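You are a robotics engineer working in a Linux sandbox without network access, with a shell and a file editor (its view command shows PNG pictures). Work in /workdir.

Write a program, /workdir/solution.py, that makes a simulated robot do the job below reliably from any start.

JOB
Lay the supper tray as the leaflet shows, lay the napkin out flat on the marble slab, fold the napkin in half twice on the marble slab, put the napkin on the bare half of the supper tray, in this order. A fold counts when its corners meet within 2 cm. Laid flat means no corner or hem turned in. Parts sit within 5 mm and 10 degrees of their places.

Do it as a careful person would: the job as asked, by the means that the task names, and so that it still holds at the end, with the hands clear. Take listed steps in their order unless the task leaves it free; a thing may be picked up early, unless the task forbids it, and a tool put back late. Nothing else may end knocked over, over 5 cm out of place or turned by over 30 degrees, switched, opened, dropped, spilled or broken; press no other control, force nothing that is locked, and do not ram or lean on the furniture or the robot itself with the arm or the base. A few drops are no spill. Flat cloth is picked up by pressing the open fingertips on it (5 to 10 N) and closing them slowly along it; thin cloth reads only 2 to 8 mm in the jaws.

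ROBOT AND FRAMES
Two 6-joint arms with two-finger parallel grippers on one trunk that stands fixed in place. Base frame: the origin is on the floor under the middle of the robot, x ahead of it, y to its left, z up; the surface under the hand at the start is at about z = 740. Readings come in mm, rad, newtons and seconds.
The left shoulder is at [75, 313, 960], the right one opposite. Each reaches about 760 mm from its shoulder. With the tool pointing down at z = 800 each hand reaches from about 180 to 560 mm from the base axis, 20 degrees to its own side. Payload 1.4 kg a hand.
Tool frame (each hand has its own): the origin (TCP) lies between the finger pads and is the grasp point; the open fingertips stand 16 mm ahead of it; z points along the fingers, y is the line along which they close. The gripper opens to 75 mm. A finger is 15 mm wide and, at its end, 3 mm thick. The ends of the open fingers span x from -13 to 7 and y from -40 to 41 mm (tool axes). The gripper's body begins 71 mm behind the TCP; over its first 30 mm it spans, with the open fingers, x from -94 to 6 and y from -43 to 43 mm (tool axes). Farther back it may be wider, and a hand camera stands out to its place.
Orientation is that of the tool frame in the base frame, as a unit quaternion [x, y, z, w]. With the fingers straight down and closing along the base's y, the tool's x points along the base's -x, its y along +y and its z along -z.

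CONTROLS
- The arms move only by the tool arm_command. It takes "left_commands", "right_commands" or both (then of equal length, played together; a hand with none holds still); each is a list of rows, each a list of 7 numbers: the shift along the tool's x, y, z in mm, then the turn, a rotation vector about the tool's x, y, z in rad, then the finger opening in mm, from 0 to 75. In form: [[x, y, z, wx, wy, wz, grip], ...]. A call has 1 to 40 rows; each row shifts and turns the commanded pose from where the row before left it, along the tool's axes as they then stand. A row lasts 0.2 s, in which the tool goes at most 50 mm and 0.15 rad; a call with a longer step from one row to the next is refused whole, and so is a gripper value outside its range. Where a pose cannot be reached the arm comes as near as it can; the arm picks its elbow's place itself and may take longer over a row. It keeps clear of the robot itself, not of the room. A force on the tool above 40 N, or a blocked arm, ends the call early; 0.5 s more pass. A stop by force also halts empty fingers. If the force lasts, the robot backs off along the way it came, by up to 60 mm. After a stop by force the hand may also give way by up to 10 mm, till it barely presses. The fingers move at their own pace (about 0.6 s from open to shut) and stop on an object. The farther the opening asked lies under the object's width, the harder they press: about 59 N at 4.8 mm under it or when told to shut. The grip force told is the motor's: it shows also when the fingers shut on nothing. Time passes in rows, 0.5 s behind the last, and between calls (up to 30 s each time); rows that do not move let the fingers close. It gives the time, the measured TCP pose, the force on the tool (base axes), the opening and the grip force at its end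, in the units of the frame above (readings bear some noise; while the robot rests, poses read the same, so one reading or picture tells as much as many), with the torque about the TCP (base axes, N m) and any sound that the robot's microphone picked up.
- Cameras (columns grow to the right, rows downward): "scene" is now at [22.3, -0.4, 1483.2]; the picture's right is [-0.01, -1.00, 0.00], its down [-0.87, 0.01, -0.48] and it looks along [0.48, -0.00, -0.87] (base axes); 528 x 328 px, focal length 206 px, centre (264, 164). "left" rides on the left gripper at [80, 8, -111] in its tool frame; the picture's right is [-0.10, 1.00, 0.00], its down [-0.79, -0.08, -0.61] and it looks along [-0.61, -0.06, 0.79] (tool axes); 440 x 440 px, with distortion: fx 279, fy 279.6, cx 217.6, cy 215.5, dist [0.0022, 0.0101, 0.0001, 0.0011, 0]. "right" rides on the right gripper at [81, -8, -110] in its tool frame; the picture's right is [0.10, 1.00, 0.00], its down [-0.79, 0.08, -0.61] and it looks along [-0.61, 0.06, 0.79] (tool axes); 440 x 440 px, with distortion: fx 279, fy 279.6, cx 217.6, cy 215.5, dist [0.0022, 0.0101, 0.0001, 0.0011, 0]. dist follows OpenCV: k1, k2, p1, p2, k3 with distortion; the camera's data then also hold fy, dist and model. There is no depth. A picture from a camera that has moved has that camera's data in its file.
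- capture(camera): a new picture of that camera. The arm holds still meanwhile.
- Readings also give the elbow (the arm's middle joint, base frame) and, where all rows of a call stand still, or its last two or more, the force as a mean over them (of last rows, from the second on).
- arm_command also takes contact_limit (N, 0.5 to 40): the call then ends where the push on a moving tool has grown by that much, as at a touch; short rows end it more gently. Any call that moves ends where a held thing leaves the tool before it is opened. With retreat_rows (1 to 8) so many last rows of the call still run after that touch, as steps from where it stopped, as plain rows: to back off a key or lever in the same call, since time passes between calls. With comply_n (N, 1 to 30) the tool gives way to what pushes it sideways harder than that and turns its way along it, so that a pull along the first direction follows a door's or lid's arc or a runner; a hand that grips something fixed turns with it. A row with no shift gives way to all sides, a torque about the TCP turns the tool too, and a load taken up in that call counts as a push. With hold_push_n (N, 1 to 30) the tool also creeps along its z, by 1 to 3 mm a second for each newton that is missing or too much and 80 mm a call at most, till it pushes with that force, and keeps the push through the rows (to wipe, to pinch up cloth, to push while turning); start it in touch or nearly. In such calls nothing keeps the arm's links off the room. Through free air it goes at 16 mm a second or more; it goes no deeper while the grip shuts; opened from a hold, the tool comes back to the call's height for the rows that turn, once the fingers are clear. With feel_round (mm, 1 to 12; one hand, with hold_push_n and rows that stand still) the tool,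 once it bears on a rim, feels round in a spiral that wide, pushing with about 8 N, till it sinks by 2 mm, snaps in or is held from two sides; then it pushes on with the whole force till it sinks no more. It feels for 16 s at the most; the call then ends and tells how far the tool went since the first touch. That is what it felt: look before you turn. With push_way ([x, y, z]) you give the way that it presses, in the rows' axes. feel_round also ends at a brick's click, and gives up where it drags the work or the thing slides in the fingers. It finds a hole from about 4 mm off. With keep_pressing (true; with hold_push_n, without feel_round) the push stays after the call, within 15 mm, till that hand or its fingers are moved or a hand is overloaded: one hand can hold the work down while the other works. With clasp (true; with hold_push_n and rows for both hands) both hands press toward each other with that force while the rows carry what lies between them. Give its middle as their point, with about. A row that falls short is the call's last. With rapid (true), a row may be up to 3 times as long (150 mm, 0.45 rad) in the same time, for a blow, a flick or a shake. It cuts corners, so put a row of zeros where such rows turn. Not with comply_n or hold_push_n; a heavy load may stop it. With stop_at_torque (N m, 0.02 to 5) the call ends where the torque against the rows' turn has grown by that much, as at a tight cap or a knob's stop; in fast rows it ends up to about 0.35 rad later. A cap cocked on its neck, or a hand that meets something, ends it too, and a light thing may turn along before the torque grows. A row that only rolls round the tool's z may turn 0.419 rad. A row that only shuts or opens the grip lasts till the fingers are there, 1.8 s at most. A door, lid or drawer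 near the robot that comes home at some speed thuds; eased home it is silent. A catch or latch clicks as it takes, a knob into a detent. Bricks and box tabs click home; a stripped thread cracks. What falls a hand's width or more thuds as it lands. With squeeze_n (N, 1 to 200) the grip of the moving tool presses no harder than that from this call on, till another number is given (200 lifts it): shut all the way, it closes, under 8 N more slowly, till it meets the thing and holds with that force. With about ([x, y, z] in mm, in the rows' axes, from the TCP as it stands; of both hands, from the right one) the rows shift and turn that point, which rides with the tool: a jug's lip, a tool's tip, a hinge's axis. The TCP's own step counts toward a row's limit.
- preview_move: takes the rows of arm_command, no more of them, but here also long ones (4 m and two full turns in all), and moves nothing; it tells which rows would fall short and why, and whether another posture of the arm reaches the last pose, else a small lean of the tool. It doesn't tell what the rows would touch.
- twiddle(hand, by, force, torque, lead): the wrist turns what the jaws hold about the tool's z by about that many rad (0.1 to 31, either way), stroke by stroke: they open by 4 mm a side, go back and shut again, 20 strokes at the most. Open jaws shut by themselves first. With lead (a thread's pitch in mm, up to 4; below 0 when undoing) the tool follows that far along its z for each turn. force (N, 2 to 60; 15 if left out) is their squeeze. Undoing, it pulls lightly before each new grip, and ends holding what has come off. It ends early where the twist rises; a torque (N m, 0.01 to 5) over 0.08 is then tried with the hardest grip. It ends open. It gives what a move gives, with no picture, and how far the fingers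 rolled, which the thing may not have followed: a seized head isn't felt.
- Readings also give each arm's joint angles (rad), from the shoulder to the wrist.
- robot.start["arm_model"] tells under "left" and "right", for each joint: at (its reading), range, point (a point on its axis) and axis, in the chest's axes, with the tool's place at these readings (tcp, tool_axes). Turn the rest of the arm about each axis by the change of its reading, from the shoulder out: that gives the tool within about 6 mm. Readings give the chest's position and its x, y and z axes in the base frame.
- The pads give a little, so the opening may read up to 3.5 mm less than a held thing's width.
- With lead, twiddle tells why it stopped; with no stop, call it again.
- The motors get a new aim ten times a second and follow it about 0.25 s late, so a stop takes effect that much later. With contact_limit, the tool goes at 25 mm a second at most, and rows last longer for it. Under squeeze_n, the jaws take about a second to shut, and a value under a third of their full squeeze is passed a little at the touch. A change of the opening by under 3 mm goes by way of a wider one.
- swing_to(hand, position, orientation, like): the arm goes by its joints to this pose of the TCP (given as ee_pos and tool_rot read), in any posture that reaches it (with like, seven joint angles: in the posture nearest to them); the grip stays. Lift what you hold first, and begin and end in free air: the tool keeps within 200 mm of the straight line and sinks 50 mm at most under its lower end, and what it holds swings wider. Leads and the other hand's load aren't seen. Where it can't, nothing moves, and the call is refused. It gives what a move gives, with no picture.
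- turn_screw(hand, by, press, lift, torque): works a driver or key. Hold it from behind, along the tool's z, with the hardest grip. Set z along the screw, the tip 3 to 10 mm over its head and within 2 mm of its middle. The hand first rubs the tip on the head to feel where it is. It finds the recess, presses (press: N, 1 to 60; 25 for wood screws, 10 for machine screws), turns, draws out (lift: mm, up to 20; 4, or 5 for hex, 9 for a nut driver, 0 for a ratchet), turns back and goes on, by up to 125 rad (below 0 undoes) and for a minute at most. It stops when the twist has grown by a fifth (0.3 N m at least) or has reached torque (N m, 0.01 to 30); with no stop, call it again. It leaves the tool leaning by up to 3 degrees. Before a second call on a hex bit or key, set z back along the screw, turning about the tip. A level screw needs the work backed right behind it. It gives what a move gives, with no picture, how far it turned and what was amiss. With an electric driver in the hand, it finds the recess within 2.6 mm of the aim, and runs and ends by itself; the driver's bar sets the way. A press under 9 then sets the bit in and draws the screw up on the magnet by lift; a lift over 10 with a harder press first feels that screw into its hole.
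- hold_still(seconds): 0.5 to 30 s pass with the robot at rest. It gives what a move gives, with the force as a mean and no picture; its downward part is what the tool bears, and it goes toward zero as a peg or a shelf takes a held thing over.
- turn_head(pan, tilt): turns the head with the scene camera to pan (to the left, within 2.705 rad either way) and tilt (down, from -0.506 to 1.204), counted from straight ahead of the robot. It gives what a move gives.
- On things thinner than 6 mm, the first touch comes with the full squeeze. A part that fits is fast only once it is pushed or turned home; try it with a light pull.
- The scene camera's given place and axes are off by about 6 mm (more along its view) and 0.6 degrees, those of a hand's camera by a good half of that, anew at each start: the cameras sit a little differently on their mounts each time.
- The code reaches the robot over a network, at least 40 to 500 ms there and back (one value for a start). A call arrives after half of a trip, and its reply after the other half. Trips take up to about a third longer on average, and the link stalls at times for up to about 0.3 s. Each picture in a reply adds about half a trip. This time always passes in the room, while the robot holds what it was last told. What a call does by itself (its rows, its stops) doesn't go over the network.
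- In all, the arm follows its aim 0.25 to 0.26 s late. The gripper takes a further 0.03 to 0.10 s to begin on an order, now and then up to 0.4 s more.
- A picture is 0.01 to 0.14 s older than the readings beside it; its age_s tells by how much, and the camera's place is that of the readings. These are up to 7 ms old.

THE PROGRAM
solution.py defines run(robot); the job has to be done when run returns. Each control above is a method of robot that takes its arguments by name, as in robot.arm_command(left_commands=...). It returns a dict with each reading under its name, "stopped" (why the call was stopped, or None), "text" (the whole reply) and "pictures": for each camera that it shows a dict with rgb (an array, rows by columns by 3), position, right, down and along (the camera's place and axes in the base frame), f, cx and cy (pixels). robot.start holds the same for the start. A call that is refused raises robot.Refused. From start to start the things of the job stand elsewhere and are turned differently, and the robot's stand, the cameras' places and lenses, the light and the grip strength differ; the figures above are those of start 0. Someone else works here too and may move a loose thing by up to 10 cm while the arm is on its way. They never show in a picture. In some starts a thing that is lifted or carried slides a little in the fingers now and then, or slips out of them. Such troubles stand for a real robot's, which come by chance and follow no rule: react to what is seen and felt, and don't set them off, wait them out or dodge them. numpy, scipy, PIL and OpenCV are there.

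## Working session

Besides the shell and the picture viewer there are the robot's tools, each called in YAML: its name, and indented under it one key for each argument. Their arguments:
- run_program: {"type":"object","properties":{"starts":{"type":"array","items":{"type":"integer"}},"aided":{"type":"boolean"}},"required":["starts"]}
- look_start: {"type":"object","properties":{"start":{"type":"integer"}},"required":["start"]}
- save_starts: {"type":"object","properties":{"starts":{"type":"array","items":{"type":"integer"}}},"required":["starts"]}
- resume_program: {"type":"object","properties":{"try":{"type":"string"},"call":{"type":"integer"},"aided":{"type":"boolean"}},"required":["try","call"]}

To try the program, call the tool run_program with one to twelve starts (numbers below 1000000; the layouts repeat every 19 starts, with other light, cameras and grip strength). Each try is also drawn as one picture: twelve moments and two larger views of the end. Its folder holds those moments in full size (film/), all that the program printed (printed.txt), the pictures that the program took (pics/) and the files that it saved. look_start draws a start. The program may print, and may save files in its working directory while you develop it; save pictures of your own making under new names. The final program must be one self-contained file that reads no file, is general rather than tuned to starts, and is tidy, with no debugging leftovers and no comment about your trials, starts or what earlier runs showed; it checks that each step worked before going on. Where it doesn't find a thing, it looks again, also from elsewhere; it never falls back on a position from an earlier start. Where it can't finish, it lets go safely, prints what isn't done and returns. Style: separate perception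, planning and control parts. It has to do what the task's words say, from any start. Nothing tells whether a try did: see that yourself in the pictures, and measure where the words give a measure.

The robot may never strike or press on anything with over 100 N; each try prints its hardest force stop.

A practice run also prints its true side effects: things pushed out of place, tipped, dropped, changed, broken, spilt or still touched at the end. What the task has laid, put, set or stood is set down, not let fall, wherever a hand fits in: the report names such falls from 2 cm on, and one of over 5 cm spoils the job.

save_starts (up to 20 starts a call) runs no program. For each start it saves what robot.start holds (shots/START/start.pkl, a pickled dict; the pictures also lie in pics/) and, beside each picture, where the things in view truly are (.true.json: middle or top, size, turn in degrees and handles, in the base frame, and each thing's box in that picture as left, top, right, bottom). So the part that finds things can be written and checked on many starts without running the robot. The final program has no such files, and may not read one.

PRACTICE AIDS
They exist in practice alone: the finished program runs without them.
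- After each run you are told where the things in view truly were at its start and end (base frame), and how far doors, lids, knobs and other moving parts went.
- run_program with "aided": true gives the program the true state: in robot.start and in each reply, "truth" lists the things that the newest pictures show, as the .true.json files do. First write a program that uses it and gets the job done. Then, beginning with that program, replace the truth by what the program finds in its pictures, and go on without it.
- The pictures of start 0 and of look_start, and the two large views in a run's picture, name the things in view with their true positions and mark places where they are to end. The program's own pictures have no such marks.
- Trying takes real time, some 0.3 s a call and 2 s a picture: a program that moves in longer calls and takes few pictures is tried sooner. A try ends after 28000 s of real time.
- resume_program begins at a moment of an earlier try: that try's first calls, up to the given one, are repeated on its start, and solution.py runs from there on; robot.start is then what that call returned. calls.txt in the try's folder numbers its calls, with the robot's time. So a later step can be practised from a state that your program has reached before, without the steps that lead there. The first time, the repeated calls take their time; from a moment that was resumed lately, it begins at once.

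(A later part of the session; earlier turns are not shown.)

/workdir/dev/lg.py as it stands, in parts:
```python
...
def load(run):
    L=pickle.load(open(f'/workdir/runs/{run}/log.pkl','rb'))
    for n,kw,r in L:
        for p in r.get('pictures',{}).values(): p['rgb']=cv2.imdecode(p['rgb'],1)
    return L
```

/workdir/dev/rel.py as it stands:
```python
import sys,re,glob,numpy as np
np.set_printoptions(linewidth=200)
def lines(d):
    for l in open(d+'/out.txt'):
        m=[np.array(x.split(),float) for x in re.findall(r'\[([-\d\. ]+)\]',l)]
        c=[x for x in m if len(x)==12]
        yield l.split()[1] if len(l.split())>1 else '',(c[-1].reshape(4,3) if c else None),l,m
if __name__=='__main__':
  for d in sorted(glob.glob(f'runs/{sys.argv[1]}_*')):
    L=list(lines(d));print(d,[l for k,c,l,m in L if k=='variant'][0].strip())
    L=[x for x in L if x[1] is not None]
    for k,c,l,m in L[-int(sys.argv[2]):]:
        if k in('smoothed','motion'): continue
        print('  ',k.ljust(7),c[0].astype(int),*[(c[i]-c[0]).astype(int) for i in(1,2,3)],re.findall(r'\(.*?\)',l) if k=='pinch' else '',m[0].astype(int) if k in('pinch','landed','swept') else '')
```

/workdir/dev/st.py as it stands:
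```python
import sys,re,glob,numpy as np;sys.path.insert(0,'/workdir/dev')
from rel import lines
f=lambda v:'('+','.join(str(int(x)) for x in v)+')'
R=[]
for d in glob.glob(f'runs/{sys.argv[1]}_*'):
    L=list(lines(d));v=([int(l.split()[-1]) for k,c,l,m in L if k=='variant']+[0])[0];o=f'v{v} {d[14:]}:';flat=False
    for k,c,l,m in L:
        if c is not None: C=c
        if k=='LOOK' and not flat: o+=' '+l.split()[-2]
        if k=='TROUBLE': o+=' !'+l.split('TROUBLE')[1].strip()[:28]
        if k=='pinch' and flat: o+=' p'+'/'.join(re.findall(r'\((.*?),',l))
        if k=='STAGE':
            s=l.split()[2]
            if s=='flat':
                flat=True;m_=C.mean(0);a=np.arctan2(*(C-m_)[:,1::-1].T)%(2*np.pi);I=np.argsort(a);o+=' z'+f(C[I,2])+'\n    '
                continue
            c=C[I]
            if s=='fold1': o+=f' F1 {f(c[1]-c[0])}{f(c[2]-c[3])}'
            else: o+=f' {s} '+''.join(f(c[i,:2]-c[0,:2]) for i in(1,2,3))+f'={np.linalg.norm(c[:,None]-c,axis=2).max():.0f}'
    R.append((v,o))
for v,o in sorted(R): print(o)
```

```bash
cd /workdir; for r in 042 044 048; do echo == $r; python3 dev/st.py $r | cut -c1-260; done
```

```text
== 042
v0 125: !a hand was stopped [None, No 0.32 0.42 0.96 0.89 0.9 0.9 z(2,12,18,11)
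     !the fingers closed on nothin !the fingers closed on nothin !the fingers closed on nothin p1.8/0.7 F1 (19,-22,9)(-209,113,9) p1.8 fold2 (17,-13)(-151,-127)(13,-41)=204 ironed (21,-5)(-140,-120)(15,-13)=198 !the fingers closed on nothin
v1 118: !an arm was stopped on its wa !the cup slipped [None, None] !a hand was stopped [None, No !the bottle slipped [None, No !the bottle has been moved [N !a straight move is out of re 0.32 0.4 0.88 0.95 0.95 z(8,16,8,17)
     p1.6/2.0 F1 (1,10,0)(18,10,0) p3.1 fold2 (1,9)(0,9)(-21,9)=27 ironed (1,9)(0,11)(-13,14)=23 p3.0 tray (0,7)(0,7)(-10,8)=16
v2 114: 0.32 0.4 0.93 0.97 0.96 z(1,17,1,22)
     !a hand was stopped ['stopped p1.6/1.6 F1 (-18,12,0)(4,5,-2) p2.3 fold2 (-18,10)(-1,9)(-22,-70)=89 ironed (-19,10)(7,-15)(-39,-71)=87 p2.7 tray (-19,3)(4,-18)(-31,-87)=97
v3 132: 0.32 0.44 0.96 0.98 z(7,16,1,10)
     p1.9/1.5 F1 (-10,0,-2)(-5,-3,-2) p2.5 fold2 (-11,1)(-11,-1)(-8,-2)=20 ironed (-10,-1)(-7,4)(-6,2)=11 p7.1 tray (-10,1)(-9,-2)(-9,-16)=19
v4 130: 0.32 0.48 0.89 0.95 0.94 z(1,16,1,12)
     p1.6/1.9 F1 (-9,14,0)(13,10,7) p1.9 fold2 (-9,10)(-28,9)(-34,-3)=36 ironed (-9,9)(-21,9)(-23,1)=23 p1.9 tray (-9,10)(-20,11)(-19,-1)=23
v5 129: 0.32 0.48 0.88 0.88 0.88 0.96 0.96 z(3,2,1,20)
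     p1.7/1.7 F1 (-7,13,0)(9,8,10) p2.3 fold2 (-9,12)(-11,12)(-16,-7)=23 ironed (-9,11)(-6,13)(-9,-7)=21 p2.3 tray (-9,10)(-7,10)(-5,-8)=19
v6 126: !the shaker doesn't go into i 0.32 0.41 !the napkin slipped, or a han 0.61 0.94 0.96 z(8,11,1,23)
     p1.9/1.9 F1 (-3,3,1)(-1,6,7) p3.5 fold2 (-2,3)(-3,6)(-1,2)=7 ironed (-2,3)(-2,6)(1,3)=6 p8.3 tray (-2,1)(-2,2)(2,-10)=13
v7 119: 0.32 0.42 0.92 0.97 0.97 z(4,12,16,16)
     p1.7/1.3 F1 (-2,6,0)(0,10,-5) p2.3 fold2 (-2,5)(2,4)(-9,3)=15 ironed (-3,4)(6,4)(-3,2)=11 p2.5 tray (-3,1)(6,0)(-1,-12)=14
v8 115: 0.32 0.41 0.94 0.94 0.96 z(12,13,7,15)
     p1.7/1.6 F1 (-13,8,-4)(1,0,3) p2.0 fold2 (-14,7)(-3,8)(3,-3)=20 ironed (-15,8)(-3,8)(8,-3)=25 p2.4 tray (-14,6)(1,4)(8,-6)=25
v9 120: 0.32 0.48 0.81 0.95 z(1,15,6,9)
     p1.7/2.0 F1 (-5,10,0)(30,18,4) p2.6 fold2 (-7,10)(6,-10)(-29,-1)=41 ironed (-7,12)(12,-13)(-17,9)=38 p3.0 tray (-7,12)(15,-8)(-13,3)=32
v10 123: 0.32 0.44 0.94 0.94 z(11,17,7,13)
     p1.6/8.1 F1 (9,-9,-6)(2,-6,4) p2.2 fold2 (11,-11)(15,-2)(-56,-77)=104 ironed (10,-11)(14,-1)(-65,-81)=113 p3.8 tray (9,-14)(12,-10)(-58,-97)=113
== 044
v0 236: 0.32 0.4 0.87 0.93 0.94 z(5,15,4,13)
     p1.7/1.7 F1 (-14,11,-1)(7,4,3) p3.1 fold2 (-14,11)(-20,15)(-25,8)=28 ironed (-14,12)(-18,15)(-20,12)=24 p2.4 tray (-17,8)(-22,10)(-21,3)=24
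v1 255: 0.32 0.43 0.78 0.88 0.88 0.94 z(3,18,1,10)
     p1.9/1.6 F1 (5,-5,0)(-3,-1,8) p1.9 fold2 (4,-12)(4,-7)(11,-38)=40 ironed (5,-13)(8,-6)(14,-39)=41 p2.6 tray (5,-13)(3,-10)(9,-46)=47
v2 254: 0.32 0.42 0.95 0.97 0.97 z(1,17,1,10)
     p1.9/1.7 F1 (-4,13,0)(3,6,8) p3.1 fold2 (-3,10)(-1,7)(-2,3)=10 ironed (-3,10)(0,8)(0,5)=10 p2.2 tray (-4,8)(0,5)(1,2)=9
v3 274: 0.32 0.45 0.83 0.97 z(2,16,1,11)
     p1.6/1.8 F1 (2,1,0)(7,2,9) p3.8 fold2 (2,1)(-2,4)(-10,-4)=16 ironed (2,1)(-1,5)(-5,1)=8 p2.0 tray (0,2)(-4,3)(-7,-6)=11
v4 211: 0.32 0.38 0.93 0.96 z(18,15,2,17)
     p1.8/1.7 F1 (-10,5,1)(7,6,1) p2.7 fold2 (-9,3)(-2,2)(-21,-16)=27 ironed (-10,4)(1,1)(-18,-19)=28 p3.5 tray (-9,2)(3,2)(-6,-13)=18
v5 273: 0.32 0.41 0.86 0.96 0.96 z(5,13,2,14)
     p1.5/1.8 F1 (-1,4,0)(11,3,4) p3.0 fold2 (-1,6)(-1,0)(-16,-2)=23 ironed (0,6)(1,2)(-7,2)=11 p2.1 tray (-3,5)(-1,0)(-4,-16)=22
v6 235: 0.32 0.43 0.86 0.94 z(11,15,17,10)
     p1.7/2.0 F1 (-6,11,0)(9,1,8) p7.0 !the cloth is wedged between  p3.8 fold2 (-6,8)(-9,10)(-30,5)=34 ironed (-5,8)(-7,13)(-12,6)=22 p2.8 tray (-4,6)(-4,9)(-9,3)=20
v7 212: 0.32 0.42 0.87 0.9 0.95 z(10,15,12,19)
     p1.5/1.5 F1 (-77,2,0)(38,33,-7)
v8 217: 0.32 0.42 0.86 0.94 0.95 z(6,15,1,15)
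     p1.6/1.8 F1 (4,-2,0)(11,5,3) p2.9 fold2 (4,-2)(0,-10)(-11,-7)=24 ironed (3,-2)(1,-2)(-4,-3)=11 p1.8 tray (3,-1)(2,-4)(-1,-9)=11
v9 216: 0.32 0.41 0.92 0.87 0.94 z(5,15,5,17)
     p1.5/1.8 F1 (-12,8,-2)(4,3,3) p9.8 !the cloth is wedged between  p2.2 fold2 (-11,4)(-22,11)(-14,-10)=25 ironed (-11,3)(-19,14)(-9,-9)=25 p2.5 tray (-12,2)(-25,13)(-9,-14)=31
v10 230: 0.32 0.39 0.94 0.96 0.97 z(2,16,1,16)
     p1.5/1.8 F1 (-9,12,0)(-2,11,11) p2.5 fold2 (-9,9)(-4,9)(-13,3)=16 ironed (-9,10)(2,9)(-3,3)=13 p2.2 tray (-9,6)(0,1)(-3,-2)=11
v11 231: 0.32 0.42 0.91 0.96 z(9,15,1,21)
     p1.5/1.8 F1 (2,4,1)(-2,1,3) p2.7 fold2 (3,3)(-5,9)(-13,-2)=17 ironed (3,3)(-4,9)(-2,4)=10 p2.0 tray (1,3)(-6,3)(-2,-5)=9
== 048
v0 350: 0.32 0.41 0.93 0.87 0.95 z(3,12,1,15)
     p1.6/1.6 F1 (-1,1,1)(-4,-8,3) p2.4 fold2 (-1,0)(-14,4)(-3,-16)=24 ironed (0,0)(-1,5)(13,-11)=24 p2.3 hang (-1,3)(-4,3)(12,-16)=31 p2.5 hang (1,6)(-11,8)(-3,-13)=23 p2.5 hang (-7,4)(-5,-4)(2,-24)=30 p2.0 hang (-8,4)(-8,0)(2,-31)=36
v1 387: 0.32 0.41 0.94 0.96 z(1,16,5,21)
     p1.6/1.6 F1 (-1,2,0)(7,4,5) p2.2/1.9 hang (-12,6)(-16,-285)(-18,-289)=295 p2.6/8.0 hang (-12,-4)(-16,-298)(1,-292)=298 p2.6/2.2 hang (-10,-11)(-18,-304)(4,-291)=305 p2.2 fold2 (-8,-12)(0,-21)(24,-38)=45 ironed (-7,-12)(0,-12)(25,-38)=45 p2.6 hang (-15,17)
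v2 383: 0.32 0.4 0.95 0.97 0.97 z(2,11,14,12)
     p1.8/1.6 F1 (22,-1,1)(23,18,-10) p2.4 fold2 (22,3)(29,3)(6,2)=32 ironed (21,3)(29,16)(21,10)=33 p2.4 hang (-19,19)(-12,51)(-24,39)=53 p2.4 hang (-27,19)(-9,43)(-18,31)=46 p2.2 hang (-34,30)(-16,54)(-11,19)=57
v3 349: 0.32 0.46 0.87 0.97 0.97 z(1,12,9,11)
     p1.6/2.1 F1 (5,2,0)(14,1,9) p8.5/2.1 hang (-10,1)(-17,-288)(-13,-287)=289 p2.1/2.1 hang (-10,-1)(-15,-297)(-6,-288)=297 p2.1/1.8 hang (-11,1)(-7,-286)(-62,-260)=287 p1.8 !the fingers hold one layer o p2.1 fold2 (-10,0)(-20,28)(-71,-15)=73 ironed (-10,-1)(
v4 345: 0.32 0.41 0.87 0.96 0.96 z(1,16,1,11)
     p1.6/1.9 F1 (-5,8,2)(5,8,9) p2.2 fold2 (-5,6)(-5,6)(-13,1)=14 ironed (-4,6)(-3,6)(-5,3)=7 p2.8 hang (-8,8)(-7,6)(-22,-3)=23 p7.8 hang (-8,7)(-6,5)(-16,-11)=21 p7.8 hang (-10,-32)(-15,-35)(-24,-8)=38
v5 369: 0.32 0.41 0.93 0.95 0.95 z(11,15,6,15)
     p1.8/1.8 F1 (-5,12,0)(10,4,1) p7.5/2.2 hang (-9,15)(-10,-282)(-16,-286)=301 p2.0/2.2 hang (-13,14)(-5,-283)(-11,-287)=301 p2.5/2.5 hang (-9,-2)(-27,-298)(-8,-288)=299 p2.8 fold2 (-8,-3)(-43,9)(-20,-6)=46 ironed (-7,-4)(-42,9)(-12,-2)=45 p2.8 hang (-4,33)(
v6 388: 0.32 0.44 0.85 0.95 z(1,16,5,16)
     p1.8/1.8 F1 (-5,3,2)(13,11,-2) p3.2 fold2 (-6,3)(-8,5)(-18,-1)=21 ironed (-5,1)(-6,4)(-13,5)=14 p7.2 hang (-5,1)(-6,3)(-11,-9)=15 p2.2 hang (-18,9)(-22,9)(-16,-14)=24 p2.0 hang (-28,23)(-62,12)(-60,28)=66
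v7 368: 0.32 0.45 0.85 0.96 z(6,14,3,8)
     p1.7/1.7 F1 (-75,2,8)(30,25,-6) p1.7/1.4 hang (2,2)(36,-287)(21,-282)=291 p2.2/2.2 hang (0,-6)(44,-294)(39,-281)=298 p2.0/2.2 hang (-2,-8)(66,-292)(68,-277)=300 p2.5
v8 344: 0.32 0.4 0.87 0.96 0.94 z(6,16,1,11)
     p1.5/1.8 F1 (-5,7,0)(8,11,0) p2.2 fold2 (-4,6)(-22,-3)(-16,-10)=24 ironed (-5,6)(-5,3)(-3,-3)=9 p2.4 hang (-4,6)(-5,6)(-27,-19)=34 p2.2 hang (-13,11)(-16,28)(-22,14)=32 p3.1 hang (-3,-19)(6,-5)(9,-29)=30 p2.4 hang (-5,-24)(4,-10)(8,-52)=53
v9 363: 0.32 0.42 0.92 0.96 0.97 z(3,13,4,5)
     p1.8/1.8 F1 (16,-6,-2)(15,8,-1) p2.4/2.1 hang (0,5)(59,-281)(31,-289)=296 p2.4/2.1 hang (-11,8)(52,-278)(25,-290)=300 p2.1/1.8 hang (-18,11)(47,-275)(19,-289)=302 p2.4 fold2 (-16,10)(-1,-1)(-25,-22)=40 ironed (-15,9)(2,5)(-3,-2)=17 p2.1 hang (-17,9)(-7,6)
v10 382: 0.32 !a hand was stopped ['stopped 0.34 0.38 0.87 0.97 0.97 z(2,17,1,14)
     p1.7/1.7 F1 (1,9,0)(11,12,-2) p2.4 fold2 (1,8)(1,4)(-15,10)=18 ironed (0,8)(1,6)(-5,10)=11 p2.4 hang (28,18)(25,29)(19,34)=39 p2.7 hang (13,25)(4,56)(3,28)=56
v11 364: 0.32 0.41 0.92 0.96 0.97 z(8,13,1,16)
     p1.6/1.8 F1 (5,2,1)(-2,-3,1) p9.7/2.1 hang (-4,-4)(-15,-295)(5,-283)=295 p2.3/1.8 hang (-5,-5)(-8,-299)(15,-282)=299 p2.3/2.1 hang (-15,-2)(-4,-294)(21,-284)=294 p2.3 fold2 (-16,-2)(-10,-7)(19,-29)=44 ironed (-15,-2)(-10,-7)(21,-29)=45 p2.3 hang (-21,12)(
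```

```bash
cd /workdir; cat dev/t_fan.py; python3 dev/t_fan.py 042 044 047 048; cat dev/sv.py dev/rel.py dev/devlog.py
```

```text
import sys,glob,re,numpy as np
sys.path.insert(0,'/workdir/dev')
from rel import lines
def fan(c,mid):
    r=c[:,:2].mean(0)-mid;r/=np.linalg.norm(r);t=(c[:,:2]-c[0,:2])@[-r[1],r[0]];q=(c[:,:2]-c[0,:2])@r
    return [t[1],t[3]-t[2],(t[2]+t[3]-t[1])/2,q[1],q[2],q[3],np.linalg.norm(c[:,None]-c,axis=2).max()]
R=[]
for n in sys.argv[1:]:
  for d in sorted(glob.glob(f'/workdir/runs/{n}_*')):
    I=None;e={}
    for k,c,l,m in lines(d):
        if c is not None: C=c
        if k=='STAGE' and 'flat' in l and I is None: I=np.argsort(np.arctan2(*(C-C.mean(0))[:,1::-1].T)%(2*np.pi));continue
        if I is None: continue
        c=C[I]
        if k=='LOOK' and 'fold2' not in e: e['prev']=e.get('last');e['last']=c
        if k=='pinch' and 'fold2' not in e: e['p']=float(re.findall(r'\((.*?),',l)[0])
        if k=='STAGE': e.setdefault(l.split()[2],c)
    if 'ironed' not in e: continue
    c=e['prev'];y=(c[0]-c[3])[:2];y/=np.linalg.norm(y);x=np.array([y[1],-y[0]]);mid=lambda c:c[:,:2].mean(0)-70*(x+y)
    a=[(c[1]-c[0])[:2]@(y-x)/2**.5,(c[2]-c[3])[:2]@(x+y)/2**.5]
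    R.append((d[14:17]+d[23:],a+[e['p']*10]+fan(e['fold2'],mid(e['fold2']))+fan(e['ironed'],mid(e['ironed']))+(fan(e['tray'],mid(e['tray'])) if 'tray' in e and 'even2' not in e else [np.nan]*7)))
print('        tB  tCD  op |fold2 tB tDC  m  qB qC qD max| ironed | tray')
for nm,a in sorted(R,key=lambda r:r[1][1]): print(nm.ljust(6),''.join(f'{v:4.0f}'+' |'*(i in(2,9,16)) for i,v in enumerate(a)).replace('nan','   '))
        tB  tCD  op |fold2 tB tDC  m  qB qC qD max| ironed | tray
042125  -29 -73  18 | -21 -51  -3   3-197 -19 204 | -18 -29   4  12-184   2 198 |                            
048387   -1 -25  22 |  -3 -29 -28 -14 -15 -11  45 |  -3 -36 -25 -13  -9 -10  45 |                            
048364   10 -24  23 |  11 -36 -21 -12 -12 -10  44 |  10 -38 -21 -11 -12  -8  45 |                            
048369    5 -21  28 |   3 -27  21  -8 -25 -19  46 |   2 -29  20  -8 -24 -10  45 |                            
047330    9  -9  23 |   9 -26  -3  -7  -9 -18  27 |   8 -27  -4  -7  -9 -12  28 |                            
048350    1  -8  24 |   1 -22   1  -1  -8 -13  24 |   0 -21  -6   0   3   2  24 |                            
047331    7  -8  24 |   6 -21   4 -10 -13 -12  25 |   7 -23   4 -11 -10  -8  24 |                            
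047311   -4  -7  23 |  -7  -3 -14   1 -11  -8  27 |  -8 -13 -15   1  -4  -5  30 |                            
042132    7  -6  25 |   9  -3   2  -7  -8  -7  20 |   7  -2   3  -7  -2  -2  11 |   8  -9  -3  -6  -7 -18  19
047293    2  -4  22 |   2 -30 -12   0   0 -41  51 |   2 -26 -13   1   3 -13  31 |                            
047325    1  -4  20 |  -0 -28  -9   1  -1 -33  43 |   1 -28 -11   1   2 -22  37 |                            
044255   -7  -3  19 | -12 -28 -16  -5  -2 -18  40 | -13 -28 -18  -5   2 -16  41 | -13 -31 -18  -5  -5 -25  47
042123  -13  -3  22 | -16  -7  -7   1  10 -93 104 | -15  -5  -5  -0  10-103 113 | -16 -17 -16  -3   2-108 113
047288   -7  -2  22 | -14  -5 -15   2 -91 -80  98 | -14 -14 -13   3 -34 -20  51 |                            
044231    2  -1  27 |   0  -3   8   4   2 -11  17 |   0  -5   7   4   3   1  10 |   2  -9   1   3  -3  -5   9
042115   15   1  20 |  15 -12  -5  -6   3   0  20 |  16 -16  -8  -6   3   4  25 |  14 -12 -11  -6   3   2  25
042126    4   3  35 |   4  -4   3   0   1   0   7 |   4  -4   2   0   2   3   6 |   2 -12  -4  -1  -0  -5  13
047287  -14   4  22 | -13 -17   3  -5 -11 -24  41 | -11  -2   2  -4  -8 -14  26 |                            
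044216   13   6  22 |  10 -22   6  -7 -12 -17  25 |   9 -25   6  -7  -7 -13  25 |   9 -31   5  -9 -13 -15  31
042114   21   6  23 |  19 -45 -25  -7   5 -63  89 |  20 -11 -32  -8  -5 -76  87 |  15 -28 -38 -12  -9 -81  97
044254   12   6  31 |   9  -2   0   5   4   1  10 |   9  -2   0   5   6   3  10 |   9  -3  -2   3   3   2   9
042119    6   6  23 |   5   6   2   2   4  -5  15 |   5   4  -1   0   7  -1  11 |   3  -5  -8  -2   5  -8  14
044274   -1   7  38 |  -1  -1   4   2   1 -10  16 |  -1  -0   4   2   2  -3   8 |   2  -5   2   1  -1  -9  11
044230   15   7  25 |  13   3   4   1   4  -6  16 |  13  -0  -2   2   8   0  13 |  11   0  -5  -1   1  -3  11
044236   17   8  31 |  17  -3  14  -5  -7 -15  28 |  18  -1  13  -4  -5  -9  24 |  17  -6  10  -9 -11 -15  24
044211   11   9  27 |   8  -0  -1  -4  -0 -26  27 |  10  -1  -6  -5   1 -26  28 |   8  -5  -7  -5   4 -13  18
048345    9   9  22 |   8   3   5   1   1  -8  14 |   7  -1   2   2   2  -1   7 |                            
044235   11   9  38 |  10   9  13   0  -1 -21  34 |   9  -3   9   1   2  -6  22 |   7  -2   5   0   2  -5  20
044273    4  10  30 |   5   8   2   3  -1 -13  23 |   5   5   1   4   2  -4  11 |   6 -10  -7   1  -1 -13  22
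047306   -6  11  29 |  -6  -1   5   3  -0  -6  15 |  -6  -3   6   3   2  -4  11 |                            
044217   -4  12  29 |  -4   9  -1   2  -7 -13  24 |  -3   2   1   1  -1  -5  11 |  -3  -2  -4   2  -1  -7  11
042129   15  12  23 |  15 -13   2  -0  -2 -17  23 |  14 -15  -0  -1   3 -11  21 |  13 -16  -2  -2   0  -9  19
048344    8  14  22 |   7  -9   7   2 -16 -18  24 |   8  -5  -1   1  -1  -4   9 |                            
047326  -19  14  22 | -16   4 -16  10 -42 -71  84 | -15  -1  -1   9   9   0  20 |                            
047292   -7  15  24 |  -9 -12  20   8   9 -20  45 |  -9 -11  23   8  10   4  33 |                            
042130   16  16  19 |  13  -4  17   1 -13 -26  36 |  13  -4  13   0  -8 -15  23 |  13  -9  11   1  -6 -14  23
048382    5  16  24 |   5  16   8   7   4  -3  18 |   5   7   4   6   5   4  11 |                            
048388    6  17  32 |   6   3   7  -2  -2 -14  21 |   4   6   8  -3  -2  -6  14 |                            
042118    7  20  31 |   6  14  11   7   6 -10  27 |   6  11  11   7   7  -1  23 |   5   7   6   5   5  -2  16
048383  -17  29  24 | -15  17  -4  17  21   5  32 | -14   2  -4  16  31  21  33 |                            
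048363   21  29  24 |  19   4  -7  -3  -1 -33  40 |  17  -1  -7  -3   5  -3  17 |                            
048349    6  31  21 |   5 -11  26  -9  -3 -69  73 |   4  13  16  -9 -13 -35  43 |                            
047312    1  34  23 |   1  24  -3   3  -1 -18  35 |  -0  17  -4   2   4 -12  25 |                            
042120   11  35  26 |  12  28  -4   0  -1 -24  41 |  14  35  -7   1   2  -8  38 |  14  25 -10   1   7  -9  32
# sv.py NNN stage[:k] half_x half_y zoom cols [starts] : overviews at a stage with true corners
from cache import *
n,st=sys.argv[1:3];hx,hy=map(int,sys.argv[3:5]);z=float(sys.argv[5]);ims=[]
for r in runs(n):
    if sys.argv[7:] and r[9:] not in sys.argv[7:]: continue
    if not os.path.exists(f'/workdir/runs/{r}/log.pkl'): continue
    A=overviews(r);fl=[o for o in A if o['stage']=='flat']
    if not fl: continue
    C=fl[0]['C'];I=np.argsort(S.heading(C-C.mean(0))%(2*np.pi));N=napkin(fl[0]);W=np.array([N.weave.place(c) for c in N.weave.corners])
    off=((W[2]-C[I[0]])+(W[0]-C[I[2]]))/2;off[2]=0
    for s in st.split(','):
        O=[o for o in A if o['stage']==s.split(':')[0]]
        if not O: continue
        o=O[int((s+':0').split(':')[1])];im=cv2.imdecode(o['rgb'],1);im=cv2.resize(top(im[260-hx:260+hx,260-hy:260+hy]),None,fx=z,fy=z,interpolation=cv2.INTER_CUBIC)
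        for nm,c,col in zip('ABCD',o['C'][I],[(0,0,255),(0,160,0),(0,0,0),(255,0,255)]):
            c=c+off;e=o['eye'][0];c=e+(c-e)*(o['m'][2]+3-e[2])/(c[2]-e[2]);p=tuple(np.int32((np.array([hx,hy])-(c-o['m'])[:2])[::-1]*z).tolist());cv2.circle(im,p,2,col,-1);cv2.putText(im,nm,(p[0]+2,p[1]-2),0,.35,col)
        cv2.putText(im,r[9:],(3,im.shape[0]-4),0,.5,(0,0,255));ims.append(im)
save(ims,int(sys.argv[6]))
import sys,re,glob,numpy as np
np.set_printoptions(linewidth=200)
def lines(d):
    for l in open(d+'/out.txt'):
        m=[np.array(x.split(),float) for x in re.findall(r'\[([-\d\. ]+)\]',l)]
        c=[x for x in m if len(x)==12]
        yield l.split()[1] if len(l.split())>1 else '',(c[-1].reshape(4,3) if c else None),l,m
if __name__=='__main__':
  for d in sorted(glob.glob(f'runs/{sys.argv[1]}_*')):
    L=list(lines(d));print(d,[l for k,c,l,m in L if k=='variant'][0].strip())
    L=[x for x in L if x[1] is not None]
    for k,c,l,m in L[-int(sys.argv[2]):]:
        if k in('smoothed','motion'): continue
        print('  ',k.ljust(7),c[0].astype(int),*[(c[i]-c[0]).astype(int) for i in(1,2,3)],re.findall(r'\(.*?\)',l) if k=='pinch' else '',m[0].astype(int) if k in('pinch','landed','swept') else '')


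# ---- development wrapper
import pickle as _pk, time as _tm, traceback as _tb
class _Logged:
    def __init__(s, robot):
        s._r = robot; s.log = []; s.Refused = robot.Refused
        s.start = robot.start; s._add('start', {}, robot.start); s.truth = robot.start.get('truth')
    def _add(s, name, kw, r):
        d = dict(r); d.pop('text', None) if not r.get('stopped') and 'out of reach' not in r.get('text','') else None
        d['pictures'] = {c: dict(p, rgb=cv2.imencode('.png', np.ascontiguousarray(p['rgb']))[1]) for c, p in r.get('pictures', {}).items()}
        s.log.append((name, kw, d))
        if r.get('truth'): s.truth = r['truth']
    def note(s, name, **kw):
        s.log.append(('note:' + name, kw, {}))
    def calls(s):
        return sum(1 for l in s.log if not l[0].startswith('note') and l[0] != 'start')
    def __getattr__(s, name):
        def call(**kw):
            r = getattr(s._r, name)(**kw); s._add(name, kw, r); return r
        return call
_run = run
def run(robot):
    np.set_printoptions(precision=1, suppress=True, linewidth=170)
    w = _Logged(robot); t = _tm.time(); globals()['DEV'] = w
    try: _run(w)
    except Exception as e: print('CRASH', repr(e)[:100]); print(_tb.format_exc(), file=open('out.txt', 'a'))
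    finally:
        _pk.dump(w.log, open('log.pkl', 'wb')); print('real time', round(_tm.time() - t), 'cpu', round(_tm.process_time()), 'MB', __import__('resource').getrusage(0).ru_maxrss // 1000)
```

```bash
cd /workdir; cat dev/t_y.py; python3 dev/t_y.py 042 044 047 048
```

```text
import sys,glob,re,numpy as np
sys.path.insert(0,'/workdir/dev')
from rel import lines
R=[]
for n in sys.argv[1:]:
  for d in sorted(glob.glob(f'/workdir/runs/{n}_*')):
    I=None;e={}
    for k,c,l,m in lines(d):
        if c is not None: C=c
        if k=='STAGE' and 'flat' in l and I is None: I=np.argsort(np.arctan2(*(C-C.mean(0))[:,1::-1].T)%(2*np.pi));continue
        if I is None or 'fold1' in e: continue
        c=C[I]
        if k=='pinch': e['p']=[[float(v) for v in g.split(',')] for g in re.findall(r'\((.*?)\)',l)];e['w']=[]
        if k=='watch': e['w'].append((c,m[0].reshape(2,2),m[1].reshape(2,3)))
        if k=='landed': e['l']=c,m[0].reshape(2,3)
        if k in('opened','risen'): e[k]=c
        if k=='STAGE': e[l.split()[2]]=c
    if 'fold1' not in e: continue
    def ax(c):
        y=(c[0]-c[3])*[1,1,0];y/=np.linalg.norm(y);return np.array([y[1],-y[0],0]),y
    f=e['fold1'];x,y=ax(f);res=[(f[1]-f[0])@x,(f[2]-f[3])@x,(f[1]-f[0])@y,(f[2]-f[3])@y]
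    r=e['risen'];x,y=ax(r);ris=[(r[1]-r[0])@x,(r[2]-r[3])@x,(r[1]-r[0])@y,(r[2]-r[3])@y]
    c,t=e['l'];x,y=ax(c);w,we,wt=e['w'][-1];w1,_,t1=e['w'][0]
    R.append((d[14:17]+d[23:],res+ris+[(t[0]-c[0])@x,(t[1]-c[3])@x,(t.mean(0)-(c[0]+c[3])/2)@y,(c[1]+c[2]-c[0]-c[3])@y/2,we.mean(0)@y[:2]]+[(r[0]-w[0])@x,(r[3]-w[3])@x,(r[0]+r[3]-w[0]-w[3])@y/2]+[(w1[0]-t1[0])@x,(w1[3]-t1[1])@x,(t1.mean(0)-(w1[0]+w1[3])/2)@y,np.degrees(np.arctan2(x[1],x[0])),np.linalg.norm(t[0]-t[1]),e['p'][1][2],e['p'][0][0]*10,e['p'][1][0]*10]))
print('        eL  eR  yL  yR| risen          | tipL  R   y hemy trk| slide L R y| w1 dL dR  y  rot  tt tlt opL opR')
for nm,a in sorted(R,key=lambda r:r[1][2]+r[1][3]): print(nm.ljust(6),''.join(f'{v:4.0f}'+'|'*(i in(3,7,12,15)) for i,v in enumerate(a)))Traceback (most recent call last):
  File "/workdir/dev/t_y.py", line 15, in <module>
    if k=='landed': e['l']=c,m[0].reshape(2,3)
                             ~~~~~~~~~~~~^^^^^
ValueError: cannot reshape array of size 3 into shape (2,3)
```

```bash
cd /workdir; sed -n '/STAGE flat/,$p' runs/044_start236/out.txt | cut -c1-220; python3 - <<'E'
import pickle
L=pickle.load(open('/workdir/runs/044_start236/log.pkl','rb'))
for l in L[::-1]:
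    t=[x for x in l[2].get('truth') or [] if x['name']=='napkin']
    if t: print(t);break
E
```

```text
117 STAGE flat
125 pinch [(1.7, -88, 0), (1.7, 88, 15)] [262 262   9 262  15  11] [524 278   4 264 275  27 264 -11  25 520  -5  15] 0.91 767.0
128 watch [-1  5  1  0] [277 269 122 277  11 128] [454 275   4 279 283 138 280 -15 139 442  -7  15] 0.59 882.0
131 watch [-1  3  1 -2] [401 278  47 380  22  52] [463 275   4 402 294  64 383  -4  64 436  -5  15] 0.5 807.0
138 landed [444 277  18 407  22  19] 0.01 [476 274   4 445 292  35 410  -4  31 434  -4  16] 0.5 775.0
139 opened [476 275   4 466 288   1 440  -2  14 437  -6  10] 0.51 756.0
140 risen [476 275   4 466 288   1 440  -2  14 437  -6  10] 0.51 756.0
149 smoothed [474 278   2 460 289   1 442  -1  11 435  -5   8] 0.51 756.0
154 LOOK 0.5 [140 290 150 292] 76  [474 278   2 460 289   1 442  -1  11 435  -5   8] 0.51 756.0
154 STAGE fold1
160 pinch [(3.1, -7, 0)] [379  32   9] [473 273   2 459 284   1 439   5  28 430   4  19] 0.48 768.0
162 watch [-5 -3] [388 113  82] [473 273   2 459 284   1 448  88 103 441  87  93] 0.35 843.0
164 watch [-4  0] [385 226  45] [473 273   2 459 284   1 452 217  62 442 211  60] 0.28 811.0
168 landed [390 257  17] -0.87 [473 273   2 459 284   1 455 253  39 445 246  38] 0.27 798.0
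169 opened [473 273   2 459 284   1 453 288   2 448 281  13] 0.27 770.0
170 risen [473 273   2 459 284   1 453 288   1 448 281  13] 0.27 770.0
174 LOOK 0.27 [152 148 164 143] 41  [473 273   2 459 284   1 453 288   1 448 281  13] 0.27 770.0
174 STAGE fold2
180 smoothed [483 288   2 469 300   1 465 303   1 463 300   6] 0.26 767.0
184 LOOK 0.26 [152 143 158 143] 42  [483 288   2 469 300   1 465 303   1 463 300   6] 0.26 767.0
184 STAGE ironed True
190 pinch [(2.4, -51, 0)] [340 193  10] [481 286   2 466 297   1 462 301   1 460 296   5] 0.24 769.0
192 landed [ 237 -232   16] [-69] [ 1.  4. -4.] [ 360 -119    9  343 -110    9  338 -109    9  339 -115   13] 0.24 778.0
198 swept [ 214 -255   19] [ 356 -126    9  339 -118    9  334 -116    9  335 -123   13] 0.27 777.0
203 LOOK 0.24 [149 123 154 149] 42  [ 356 -126    9  339 -118    9  334 -116    9  335 -123   13] 0.26 778.0
203 STAGE tray [ 2.2 -3.8 -8. ] [149.5 123.7 154.1 149.3]
[{'name': 'napkin', 'centre': [283.0, -200.0, 752.0], 'corners': [[211.0, -136.0, 763.0], [219.0, -277.0, 750.0], [363.0, -265.0, 759.0], [356.0, -126.0, 749.0]], 'top_z': 778.0, 'own_corners': [[356.0, -126.0, 749.0], [339.0, -118.0, 749.0], [334.0, -116.0, 749.0], [335.0, -123.0, 753.0]], 'lies_open': 0.26}]
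```

```bash
cd /workdir; python3 dev/t_y.py 044 047 048; python3 dev/t_p2.py 042 044 047 048
```

```text
        eL  eR  yL  yR| risen          | tipL  R   y hemy trk| slide L R y| w1 dL dR  y  rot  tt tlt opL opR
047287    7   1 -13   4|   6  -4 -12   4| -28 -50  12  -4  -2|   5  -0  -2| 167 163   9   2 245  34  16  18
047311    5  -2  -1  -8|   3  -0   4  -9| -22 -35   6   4  -0|   0   2   1| 169 152  20   2 251  40  17  17
048350   -1  -4   1  -8|  -1  -3   1  -9| -30 -27   7  -6   0|   9  -1   3| 169 165  -9  -1 256  15  16  16
047330  -10  -3   2  -9|  -6  -2   5 -14| -24 -31   1  -3  -2|   5   0   1| 171 160  -5   1 256  35  16  18
047288    5  -5  -6   0|   7  -6  -8   3| -16 -41   2   2  -0|   1  -0  -2| 164 157  11   0 245  34  17  17
044255    5  -3  -5  -1|   6  -1  -4  -3| -26 -32   7  -2   2|   4   1   0| 160 151   3   0 251   9  19  16
047331  -12  -9  -2  -3|  -5 -11   1  -9| -23 -31   7  -4  -3|   9   1   1| 167 156  -8 -10 255  10  14  18
047326   19  13  -8   7|  17 -31  -8   2| -19 -41  -1  -5  -4|   3  -0  -1| 152 147   8   4 259  40  15  15
048364    5  -2   2  -3|   5  -1   3  -4| -20 -28   7   3  -1|   1   0   1| 164 145  12  -2 253  35  16  18
047293   -1  -4   2  -2|  -3 -13   5  -1| -29 -40   5   1   1|   5   1   1| 174 159   6  -6 255  10  16  19
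048363   16  16  -7   7|  -1 -11 -20  15| -18 -41  11  -0  -7|   0   3  -1| 166 154  30   5 241  45  18  18
047325    0  -3   2  -2|   1 -15   1  -3| -24 -43  12  -0  -0|   6   6  -2| 173 159   7   1 259  35  18  20
048349    5  14   2   1|   4   5   0   0| -28 -25   7  -4  -3|   5   4   0| 159 155 -15  -3 247  35  16  21
044274    2   7   1   3|  -1  -2   2   2| -30 -28  11   6   4|   8   1   0| 168 153  -4  -5 250   5  16  18
044217    4  11  -2   6|   5  -6   0  13| -26 -34  15   6  -3|   8   0   0| 160 152   8  -2 248  15  16  18
047306    6  10  -2   6|   7  -4  -2  25| -24 -41  14   9  -3|   4   1   1| 167 162  15  -3 248  35  19  19
044231    2  -2   4   1|   3 -14   3  -3| -27 -23   0  -5   4|   9   1   5| 156 144 -12  -4 258  34  15  18
048387   -1   7   2   5|  -2  -3   2   6| -28 -29   6   4   1|   9   1  -1| 169 152  -2  -0 255  40  16  16
047292   12  17   1   7|  12   3   1   1| -14 -41   7   2  -1|   2   5   1| 166 150  22   2 249  45  16  16
044273   -1  11   4   4|  -0  -6   5   7| -21 -29  10   7  -4|   1   0   0| 172 140   8  -3 257  39  15  18
044216  -13   3   6   4| -13  -4   9   2| -31 -29   6   1   0|   5   1  -2| 171 153  -6  -4 253  29  15  18
044211  -10   7   5   6|  -8  -1   5   1| -31 -32   7   2  -1|   7   6  -4| 175 152   3  -2 247  40  18  17
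044235   -7   9  10   2|  -5   5  13   3| -29 -26  10   6  -2|   8   2   1| 165 151  -1  -4 258  34  17  20
048383   22  24  -3  16|   9 -11 -15   4| -11 -37   3  -1  -3|   0   5   0| 159 148  23   5 244  40  18  16
044236  -15   6   9   5| -12   2  12   4| -32 -31  10   5   0|  13   1   1| 174 166 -20  -9 258  15  17  17
048388   -5  13   3  11|  -1   9   7  12| -23 -26  12   8   2|  -0   5  -0| 177 152   2  -2 249  15  18  18
048345   -5   5   8   8|  -3  -5  11   5| -24 -29  13   8   3|   2   1   0| 172 152   5   2 249  45  16  19
048369   -6  10  12   5|  -2   9  16  -1| -21 -29   8   4   1|   4   1  -0| 171 156  -1  -4 252  15  18  18
047307    8  40   5  11|   8   7   4  -3| -15 -41   9  -2   1|   2   1   0| 161 156  21   4 256  40  18  18
048344   -4   9   7  10|  -0 -10   9  13| -26 -39  22  17   2|   3   1   0| 172 159  20   4 247  45  15  18
044254   -4   3  13   6|  -3 -14  13   8| -29 -31  11   4   2|   7  -1   0| 167 159   5   0 261  34  19  17
048382    1  11   9  12|   1  -2  10   4| -23 -38  21   7   1|   3   0  -0| 172 162  12   2 251  39  17  17
047312    2  28   2  18|  -1  24  -1  16| -29 -46   8  -2   3|   7  -2  -1| 171 169 -17  -9 262  10  16  16
044230   -8  -1  13  11|  -4 -10  17   8| -28 -30  20   8   2|   4   6  -1| 175 159  10   4 261  44  15  18
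048368  -75  30   2  25| -75  -4   1  13| -28 -31  12  10   0|   7  -1   0| 160 144   4  -0 253  40  17  17
044212  -77  37  -1  34| -76  -1  -3   1| -26 -16   5   3   3|   5  -1   1| 144 134  -0  -4 246  35  15  15
        op tlt  tz| C-D       | Dz| D0-tip    | pinch C    | pinch D    | w1 C       | w1 D       | end C-D
042125   18   0  11|-212 108   9|  10|  64 -33  -1|-147  71  12|  42 -35   4|-135  -4 -61|  42 -27   6|-152-111
042130   19   0  14|  13  10   7|   7|  55 -20  -7|  62  -8   9|  28 -23  -4|  62   9   8|  24 -21  -2|   2   8
044255   19   0  10|  -3  -1   8|   7|  69 -13  -3|  54 -18  23|  66 -17   5|  61 -12  20|  69  -2   3|  -7  33
042115   20   0   9|   1   0   3|   5|  75 -20  -4|  59 -16   7|  56 -20  -4|  64 -10  19|  49 -32   2| -11  10
047325   20   0  10|  -3  -2   7|   6|  64 -29  -4|  55 -21  14|  55 -18   1|  57 -21  12|  56 -16  -4|  -3  37
048349   21   0  15|  57 -13   6|   5|  -6 -13 -10|  37 -12   6|  -6  -2   5|  36  -8   6|  -7  -1   4|  25   6
042123   22   0  11|   2  -6   4|   6|  68 -15  -5|  50 -28  -6|  46 -18  -3|  47 -34   8|  22 -36 -18|  76  83
044216   22   0  13|   6   3   3|  11|  47 -30  -2|  52  -0  30|  46 -20  14|  50   7  27|  49 -13  11| -14  21
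047287   22   0  12|   1   4   0|   1|  58 -41 -11|  57 -32  15|  44 -33  -2|  71 -13  17|  50 -29   1|   3   6
047288   22  -4  14|   3  -6   0|   6|  43 -22  -8|  25 -11  -2|  35  -9  -6|   5 -27 -30|  17 -30 -21| -20   0
047293   22   0   9|  -4  -2   5|   7|  69 -26  -2|  55 -18  22|  55  -5  13|  56 -15  21|  56  -0   9|  -7  30
047326   22   0  11|  13   7   7|   6|  56 -27  -5|  44  -7  16|  30  -8  -6|  34 -25   7|  22  -9 -20|   5   7
048344   22   0   8|   9  10   0|   9|  59 -32   1|  60  -2  22|  39 -13  18|  59  11  14|  40 -17  12|  -1   6
048345   22   0  12|   5   8   9|   7|  57 -28  -5|  59  -1  20|  32 -18   1|  58  -7  21|  24 -21  -4|   2   3
048387   22   0  11| -22 -13  -8|  13|  72 -16   2|  48 -16  12|  73 -10  15|  51  -6  11|  73   3  10| -25  26
042114   23   0  11|   4   5  -2|  15|  74 -20   4|  60 -14  18|  57 -11  -7|  52 -17  23|  48 -16 -10|  43  59
042119   23   0  11|  -1  10  -5|   7|  58 -18  -4|  59   5  31|  53  18  23|  62  18  28|  50  29  20|   9   3
042129   23   0  13|   8   9  10|   6|  64 -26  -7|  40   4  47|  48   0  18|  39   3  47|  47  -1  18|  -0  20
047311   23   0  12|  -2  -8  -1|   7|  69 -18  -5|  58 -19   0|  56 -23  -4|  60 -14   2|  57 -20   4|  -9  10
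047312   23   0  13|  31  16   3|   1|  47 -30 -12|  75 -10  23|  49 -17   3|  78   5  25|  49 -17   1|  23  -1
047330   23   0  11|  -3  -9 -11|  15|  60 -19   4|  51 -13  12|  49  -7   6|  47 -16  13|  46 -13   5| -17  22
048364   23   0  11| -26  -8  -3|  13|  76 -21   2|  45 -18  10|  65  -8  21|  44 -17  11|  68 -10  12| -29  24
047292   24   0  12|  17   4   5|   7|  37 -31  -5|  62  -2  16|  34 -17   1|  61  10  19|  36 -14   1|  -3  12
047331   24   0  10|  -9  -3   4|   9|  73 -23  -1|  48 -25  10|  61 -23   8|  47 -29   8|  58 -28   9| -18  15
048350   24   0   9|  -4  -8   3|  11|  66 -27   2|  36 -20   0|  59 -20   4|  35 -20   1|  61 -17   9| -15  15
048363   24   0   9|  29  12   6|   2|  38 -37  -7|  55 -24   9|  22 -16  -5|  58 -17  11|  24 -12  -5|   5   7
048382   24   0  11|  11  12  -2|  10|  57 -34  -1|  58   2  34|  43 -14  23|  64  19   9|  43  -9  22|   6  -4
048383   24   0  11|  24  16 -10|  11|  49 -21   0|  54   3   6|  24   2   8|  47 -25  -7|  19 -10   8|   8   5
042132   25   0   9|  -5  -3  -2|   6|  72 -32  -3|  59 -23   8|  56 -29   5|  59 -21   1|  53 -33   2|  -1   2
044230   25   0  11|  -1  11  11|   7|  56 -34  -4|  52 -17  27|  43 -30  13|  58 -12  24|  37 -27   7|   5   6
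042120   26   0   9|  27  22   4|   8|  50 -37  -1|  77 -11   6|  35 -19   5|  78   3  -7|  37 -16   4|  32 -17
044211   27   0  11|   7   6   1|   9|  62 -28  -2|  56  -4  31|  49  -1  24|  56   6  27|  50   7  20|  18  21
044231   27   0  11|  -2   1   3|  13|  61 -21   2|  47 -14  26|  50 -19   9|  60 -15  15|  52 -14   8|  -2   5
048369   28   0  12| -19 -11  -2|  11|  57 -23  -1|  36 -18   8|  43 -10  15|  35 -15   8|  45  -7  12| -30  10
044217   29   0  10|  11   6   3|   9|  56 -31  -1|  63 -21   9|  43 -26   8|  65 -12   8|  46 -21   6|   5   1
047306   29   0   8|  10   6   2|   9|  56 -28   1|  55 -20  26|  48 -26  11|  63 -19  16|  49 -25  10|   2   6
044273   30   0  12|  11   4   4|   7|  55 -32  -5|  57 -19  16|  40 -16  12|  59 -16  13|  42 -15  10|   8   1
042118   31   0  11|  17  11   0|   8|  59 -38  -3|  64 -21  23|  41 -22  14|  70 -20  12|  45 -24   9|  13  -2
044236   31   0   9|   6   5   3|   8|  61 -29  -1|  63 -19  19|  54 -21  10|  63 -17  21|  56 -19  11|   2   3
044254   31   0  10|   3   6   8|   7|  58 -28  -3|  53 -17  26|  46 -22  15|  61 -12  22|  48 -22  14|  -0   3
048388   32   0  11|  13  11  -2|   4|  53 -32  -7|  61 -21  14|  46 -20   5|  64 -18  13|  48 -19   4|   7  -1
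042126   35   0  13|  -2   6   7|   8|  71 -23  -5|  71 -17  20|  68 -20  11|  72 -21  13|  64 -34   0|  -3   3
044235   38   0  13|  14  -1   7|   1|  47 -23 -12|  55 -13  19|  39  -8   1|  57  -9  19|  39  -8   1|   4   8
044274   38   0  12|   7   3   9|   8|  58 -28  -4|  65 -22  21|  53 -21  14|  68 -17  18|  55 -19  11|   4   4
```

```bash
cd /workdir; ls runs/033_* -d; f=$(ls -d runs/033_* | head -1); ls $f; grep -n -i "spine" $f/solution.py; sed -n '/^def P(/,/development wrapper/p' $f/solution.py | tail -60
```

```text
runs/033_start40
runs/033_start41
runs/033_start45
runs/033_start46
runs/033_start48
runs/033_start51
runs/033_start52
runs/033_start55
runs/033_start64
runs/033_start67
runs/033_start70
runs/033_start71
calls.txt
film
film.png
log.pkl
out.txt
pics
printed.txt
solution.py
def quiet(H):
    try:
        for a,b in((H.left,20),(H.right,0)): H.travel(a,H.polar(a,b,430,1250,0,120))
    except Exception as e: P('quiet',e)
def yaw_of(x): return int(np.degrees(wrap(heading(x.axes()[:,1])-np.pi/2)))
def tp(arms): return np.array([a.tips()+a.miss()-[0,0,740] for a in arms]).ravel().round().astype(int)
def before(cls,name,f):
    old=getattr(cls,name)
    def new(s,*a,**k):
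        f(s,*a);return old(s,*a,**k)
    setattr(cls,name,new)
after(Hands,'pinch',lambda s,r,arms,*a:plog('pinch',[(float(x.opening),yaw_of(x),int(np.degrees(np.arcsin(-x.pose()[1][2,0])))) for x in arms],tp(arms)))
def looked(s,r,*a):
    DEV.note('napkin',count=len(s.views),slab=a[0] if a else s.middle);plog('LOOK',round(r.area/288**2,2),r.sides().astype(int),np.round(r.dents()).ravel().astype(int));r.true=cors()
after(NapkinWork,'look',looked)
before(Hands,'let_go',lambda s,arms,*a:plog('landed',tp(arms),[yaw_of(a) for a in arms],np.round([a.miss() for a in arms]).ravel()))
before(Hands,'glide',lambda s,arms,o,*a:plog('swept',tp(arms)) if o[0][2]==25 else 0)
after(Hands,'smooth',lambda s,r,*a:plog('smoothed'))
def moved(s,r,views,behind,ahead,*a):
    k=np.argsort(s.true@ahead)[2:];P('motion seen',(s.true[k]@r[0].T+r[1]-s.true[k])[:,:2].ravel().round(),'true',(cors()-s.true)[k,:2].ravel().round(),'tips',behind.round(),cors().ravel().astype(int)-[0,0,740]*4)
after(Napkin,'motion',moved)
NM=dict(cup='pudding cup',bottle='cream bottle',shaker='cinnamon shaker',spoon='pudding spoon')
def tc(item):
    t=truth()[NM[item.name]];return np.array(t['centre'])+(0 if item.stands else 28.5*way(np.radians(t['yaw'])))
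def ie(item,pose): return f"err {pose[0]-tc(item)} tilt {np.degrees(np.arccos(pose[1][2,2])):.0f}/{truth()[NM[item.name]]['tilt']}"
def ts(item):
    t=truth()['supper tray'];return (tc(item)-t['centre'])@about(UP,np.radians(t['yaw']+90))+[0,0,12]-item.seat
def se(item,target): return f"seen {item.pose[0]-target[0]} true {ts(item)}"

def true_motion(s,views,behind,ahead,*a):
    k=np.argsort(s.true@ahead)[2:];A,B=s.true[k],cors()[k];R=about(UP,wrap(heading(B[1]-B[0])-heading(A[1]-A[0])))
    P('watch',(B@ahead-behind@ahead).round(),cors().ravel().astype(int)-[0,0,740]*4,tp(HH.both))
    return R,at_height(B.mean(0)-R@A.mean(0),0)
Napkin.motion=true_motion
Napkin.is_flat=lambda s:truth()['napkin']['lies_open']>=.93 and norm(cors()-np.roll(cors(),1,0)).min()>252
after(Hands,'rub',lambda s,r,arms,plan,f:plog('pressed') if plan[1][0]==66 else 0)
def side(H,c):
    try:
        q=plan_close_view(H.left.model,H.left.aim,c,[],[],H.room(H.left,75));H.travel(H.left,q[0],75);H.left.look()
    except Exception as e: P('side',e)
def setup(robot):
    global HH
    HH=H=begin(robot);items=make_items();tray=Tray(H.table.tray,items)
    H.solids=[i.solid(tray.seat(i)) for i in items]+tray.solids()+H.table.solids()
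    return H,NapkinWork(H,H.table,tray)
def run(robot):
    n=ticket();H,W=setup(robot);P('variant',n);d=(9,15)[n%2]
    W.lay_flat();W.look();P('STAGE flat')
    m=W.fold(H.both,[(3,0,20),(0,3,20)],[(0,25,0),(0,80,0),(5,140,0)],9,.5,(-4,4,12)[n%3]);W.look(m,(95,165));P('STAGE fold1')
    W.crease(0,3,(140,45,235),d);W.look(m,(95,165));P('STAGE fold1')
    m=W.fold([H.left],[(1,0,W.napkin.sides()[0]*.5)],[(0,25,0),(30,62,0),(80,85,0)],10,2.4,(2,11)[n//2%2],3,.4);W.look(m,(95,95));P('STAGE fold2')
    W.crease(0,1,(70,),d);W.look(m,(95,95));P('STAGE creased')
    if n//6:
        p,i=W.napkin.hem_point(2,3,25);o=unit(-i+.6*np.cross(UP,i));W.stroke(p-52*o/(o@-i)+2*UP,o)
        W.look(m,(95,95));P('STAGE ironed')
    W.attempt(lambda:W.move_to_tray(*((40,0),(62,0),(48,1))[n//2%3]))
    W.look(W.tray.point([-64,0,8]),(95,95));P('STAGE tray');side(H,cors().mean(0));quiet(H)


# ---- development wrapper
```

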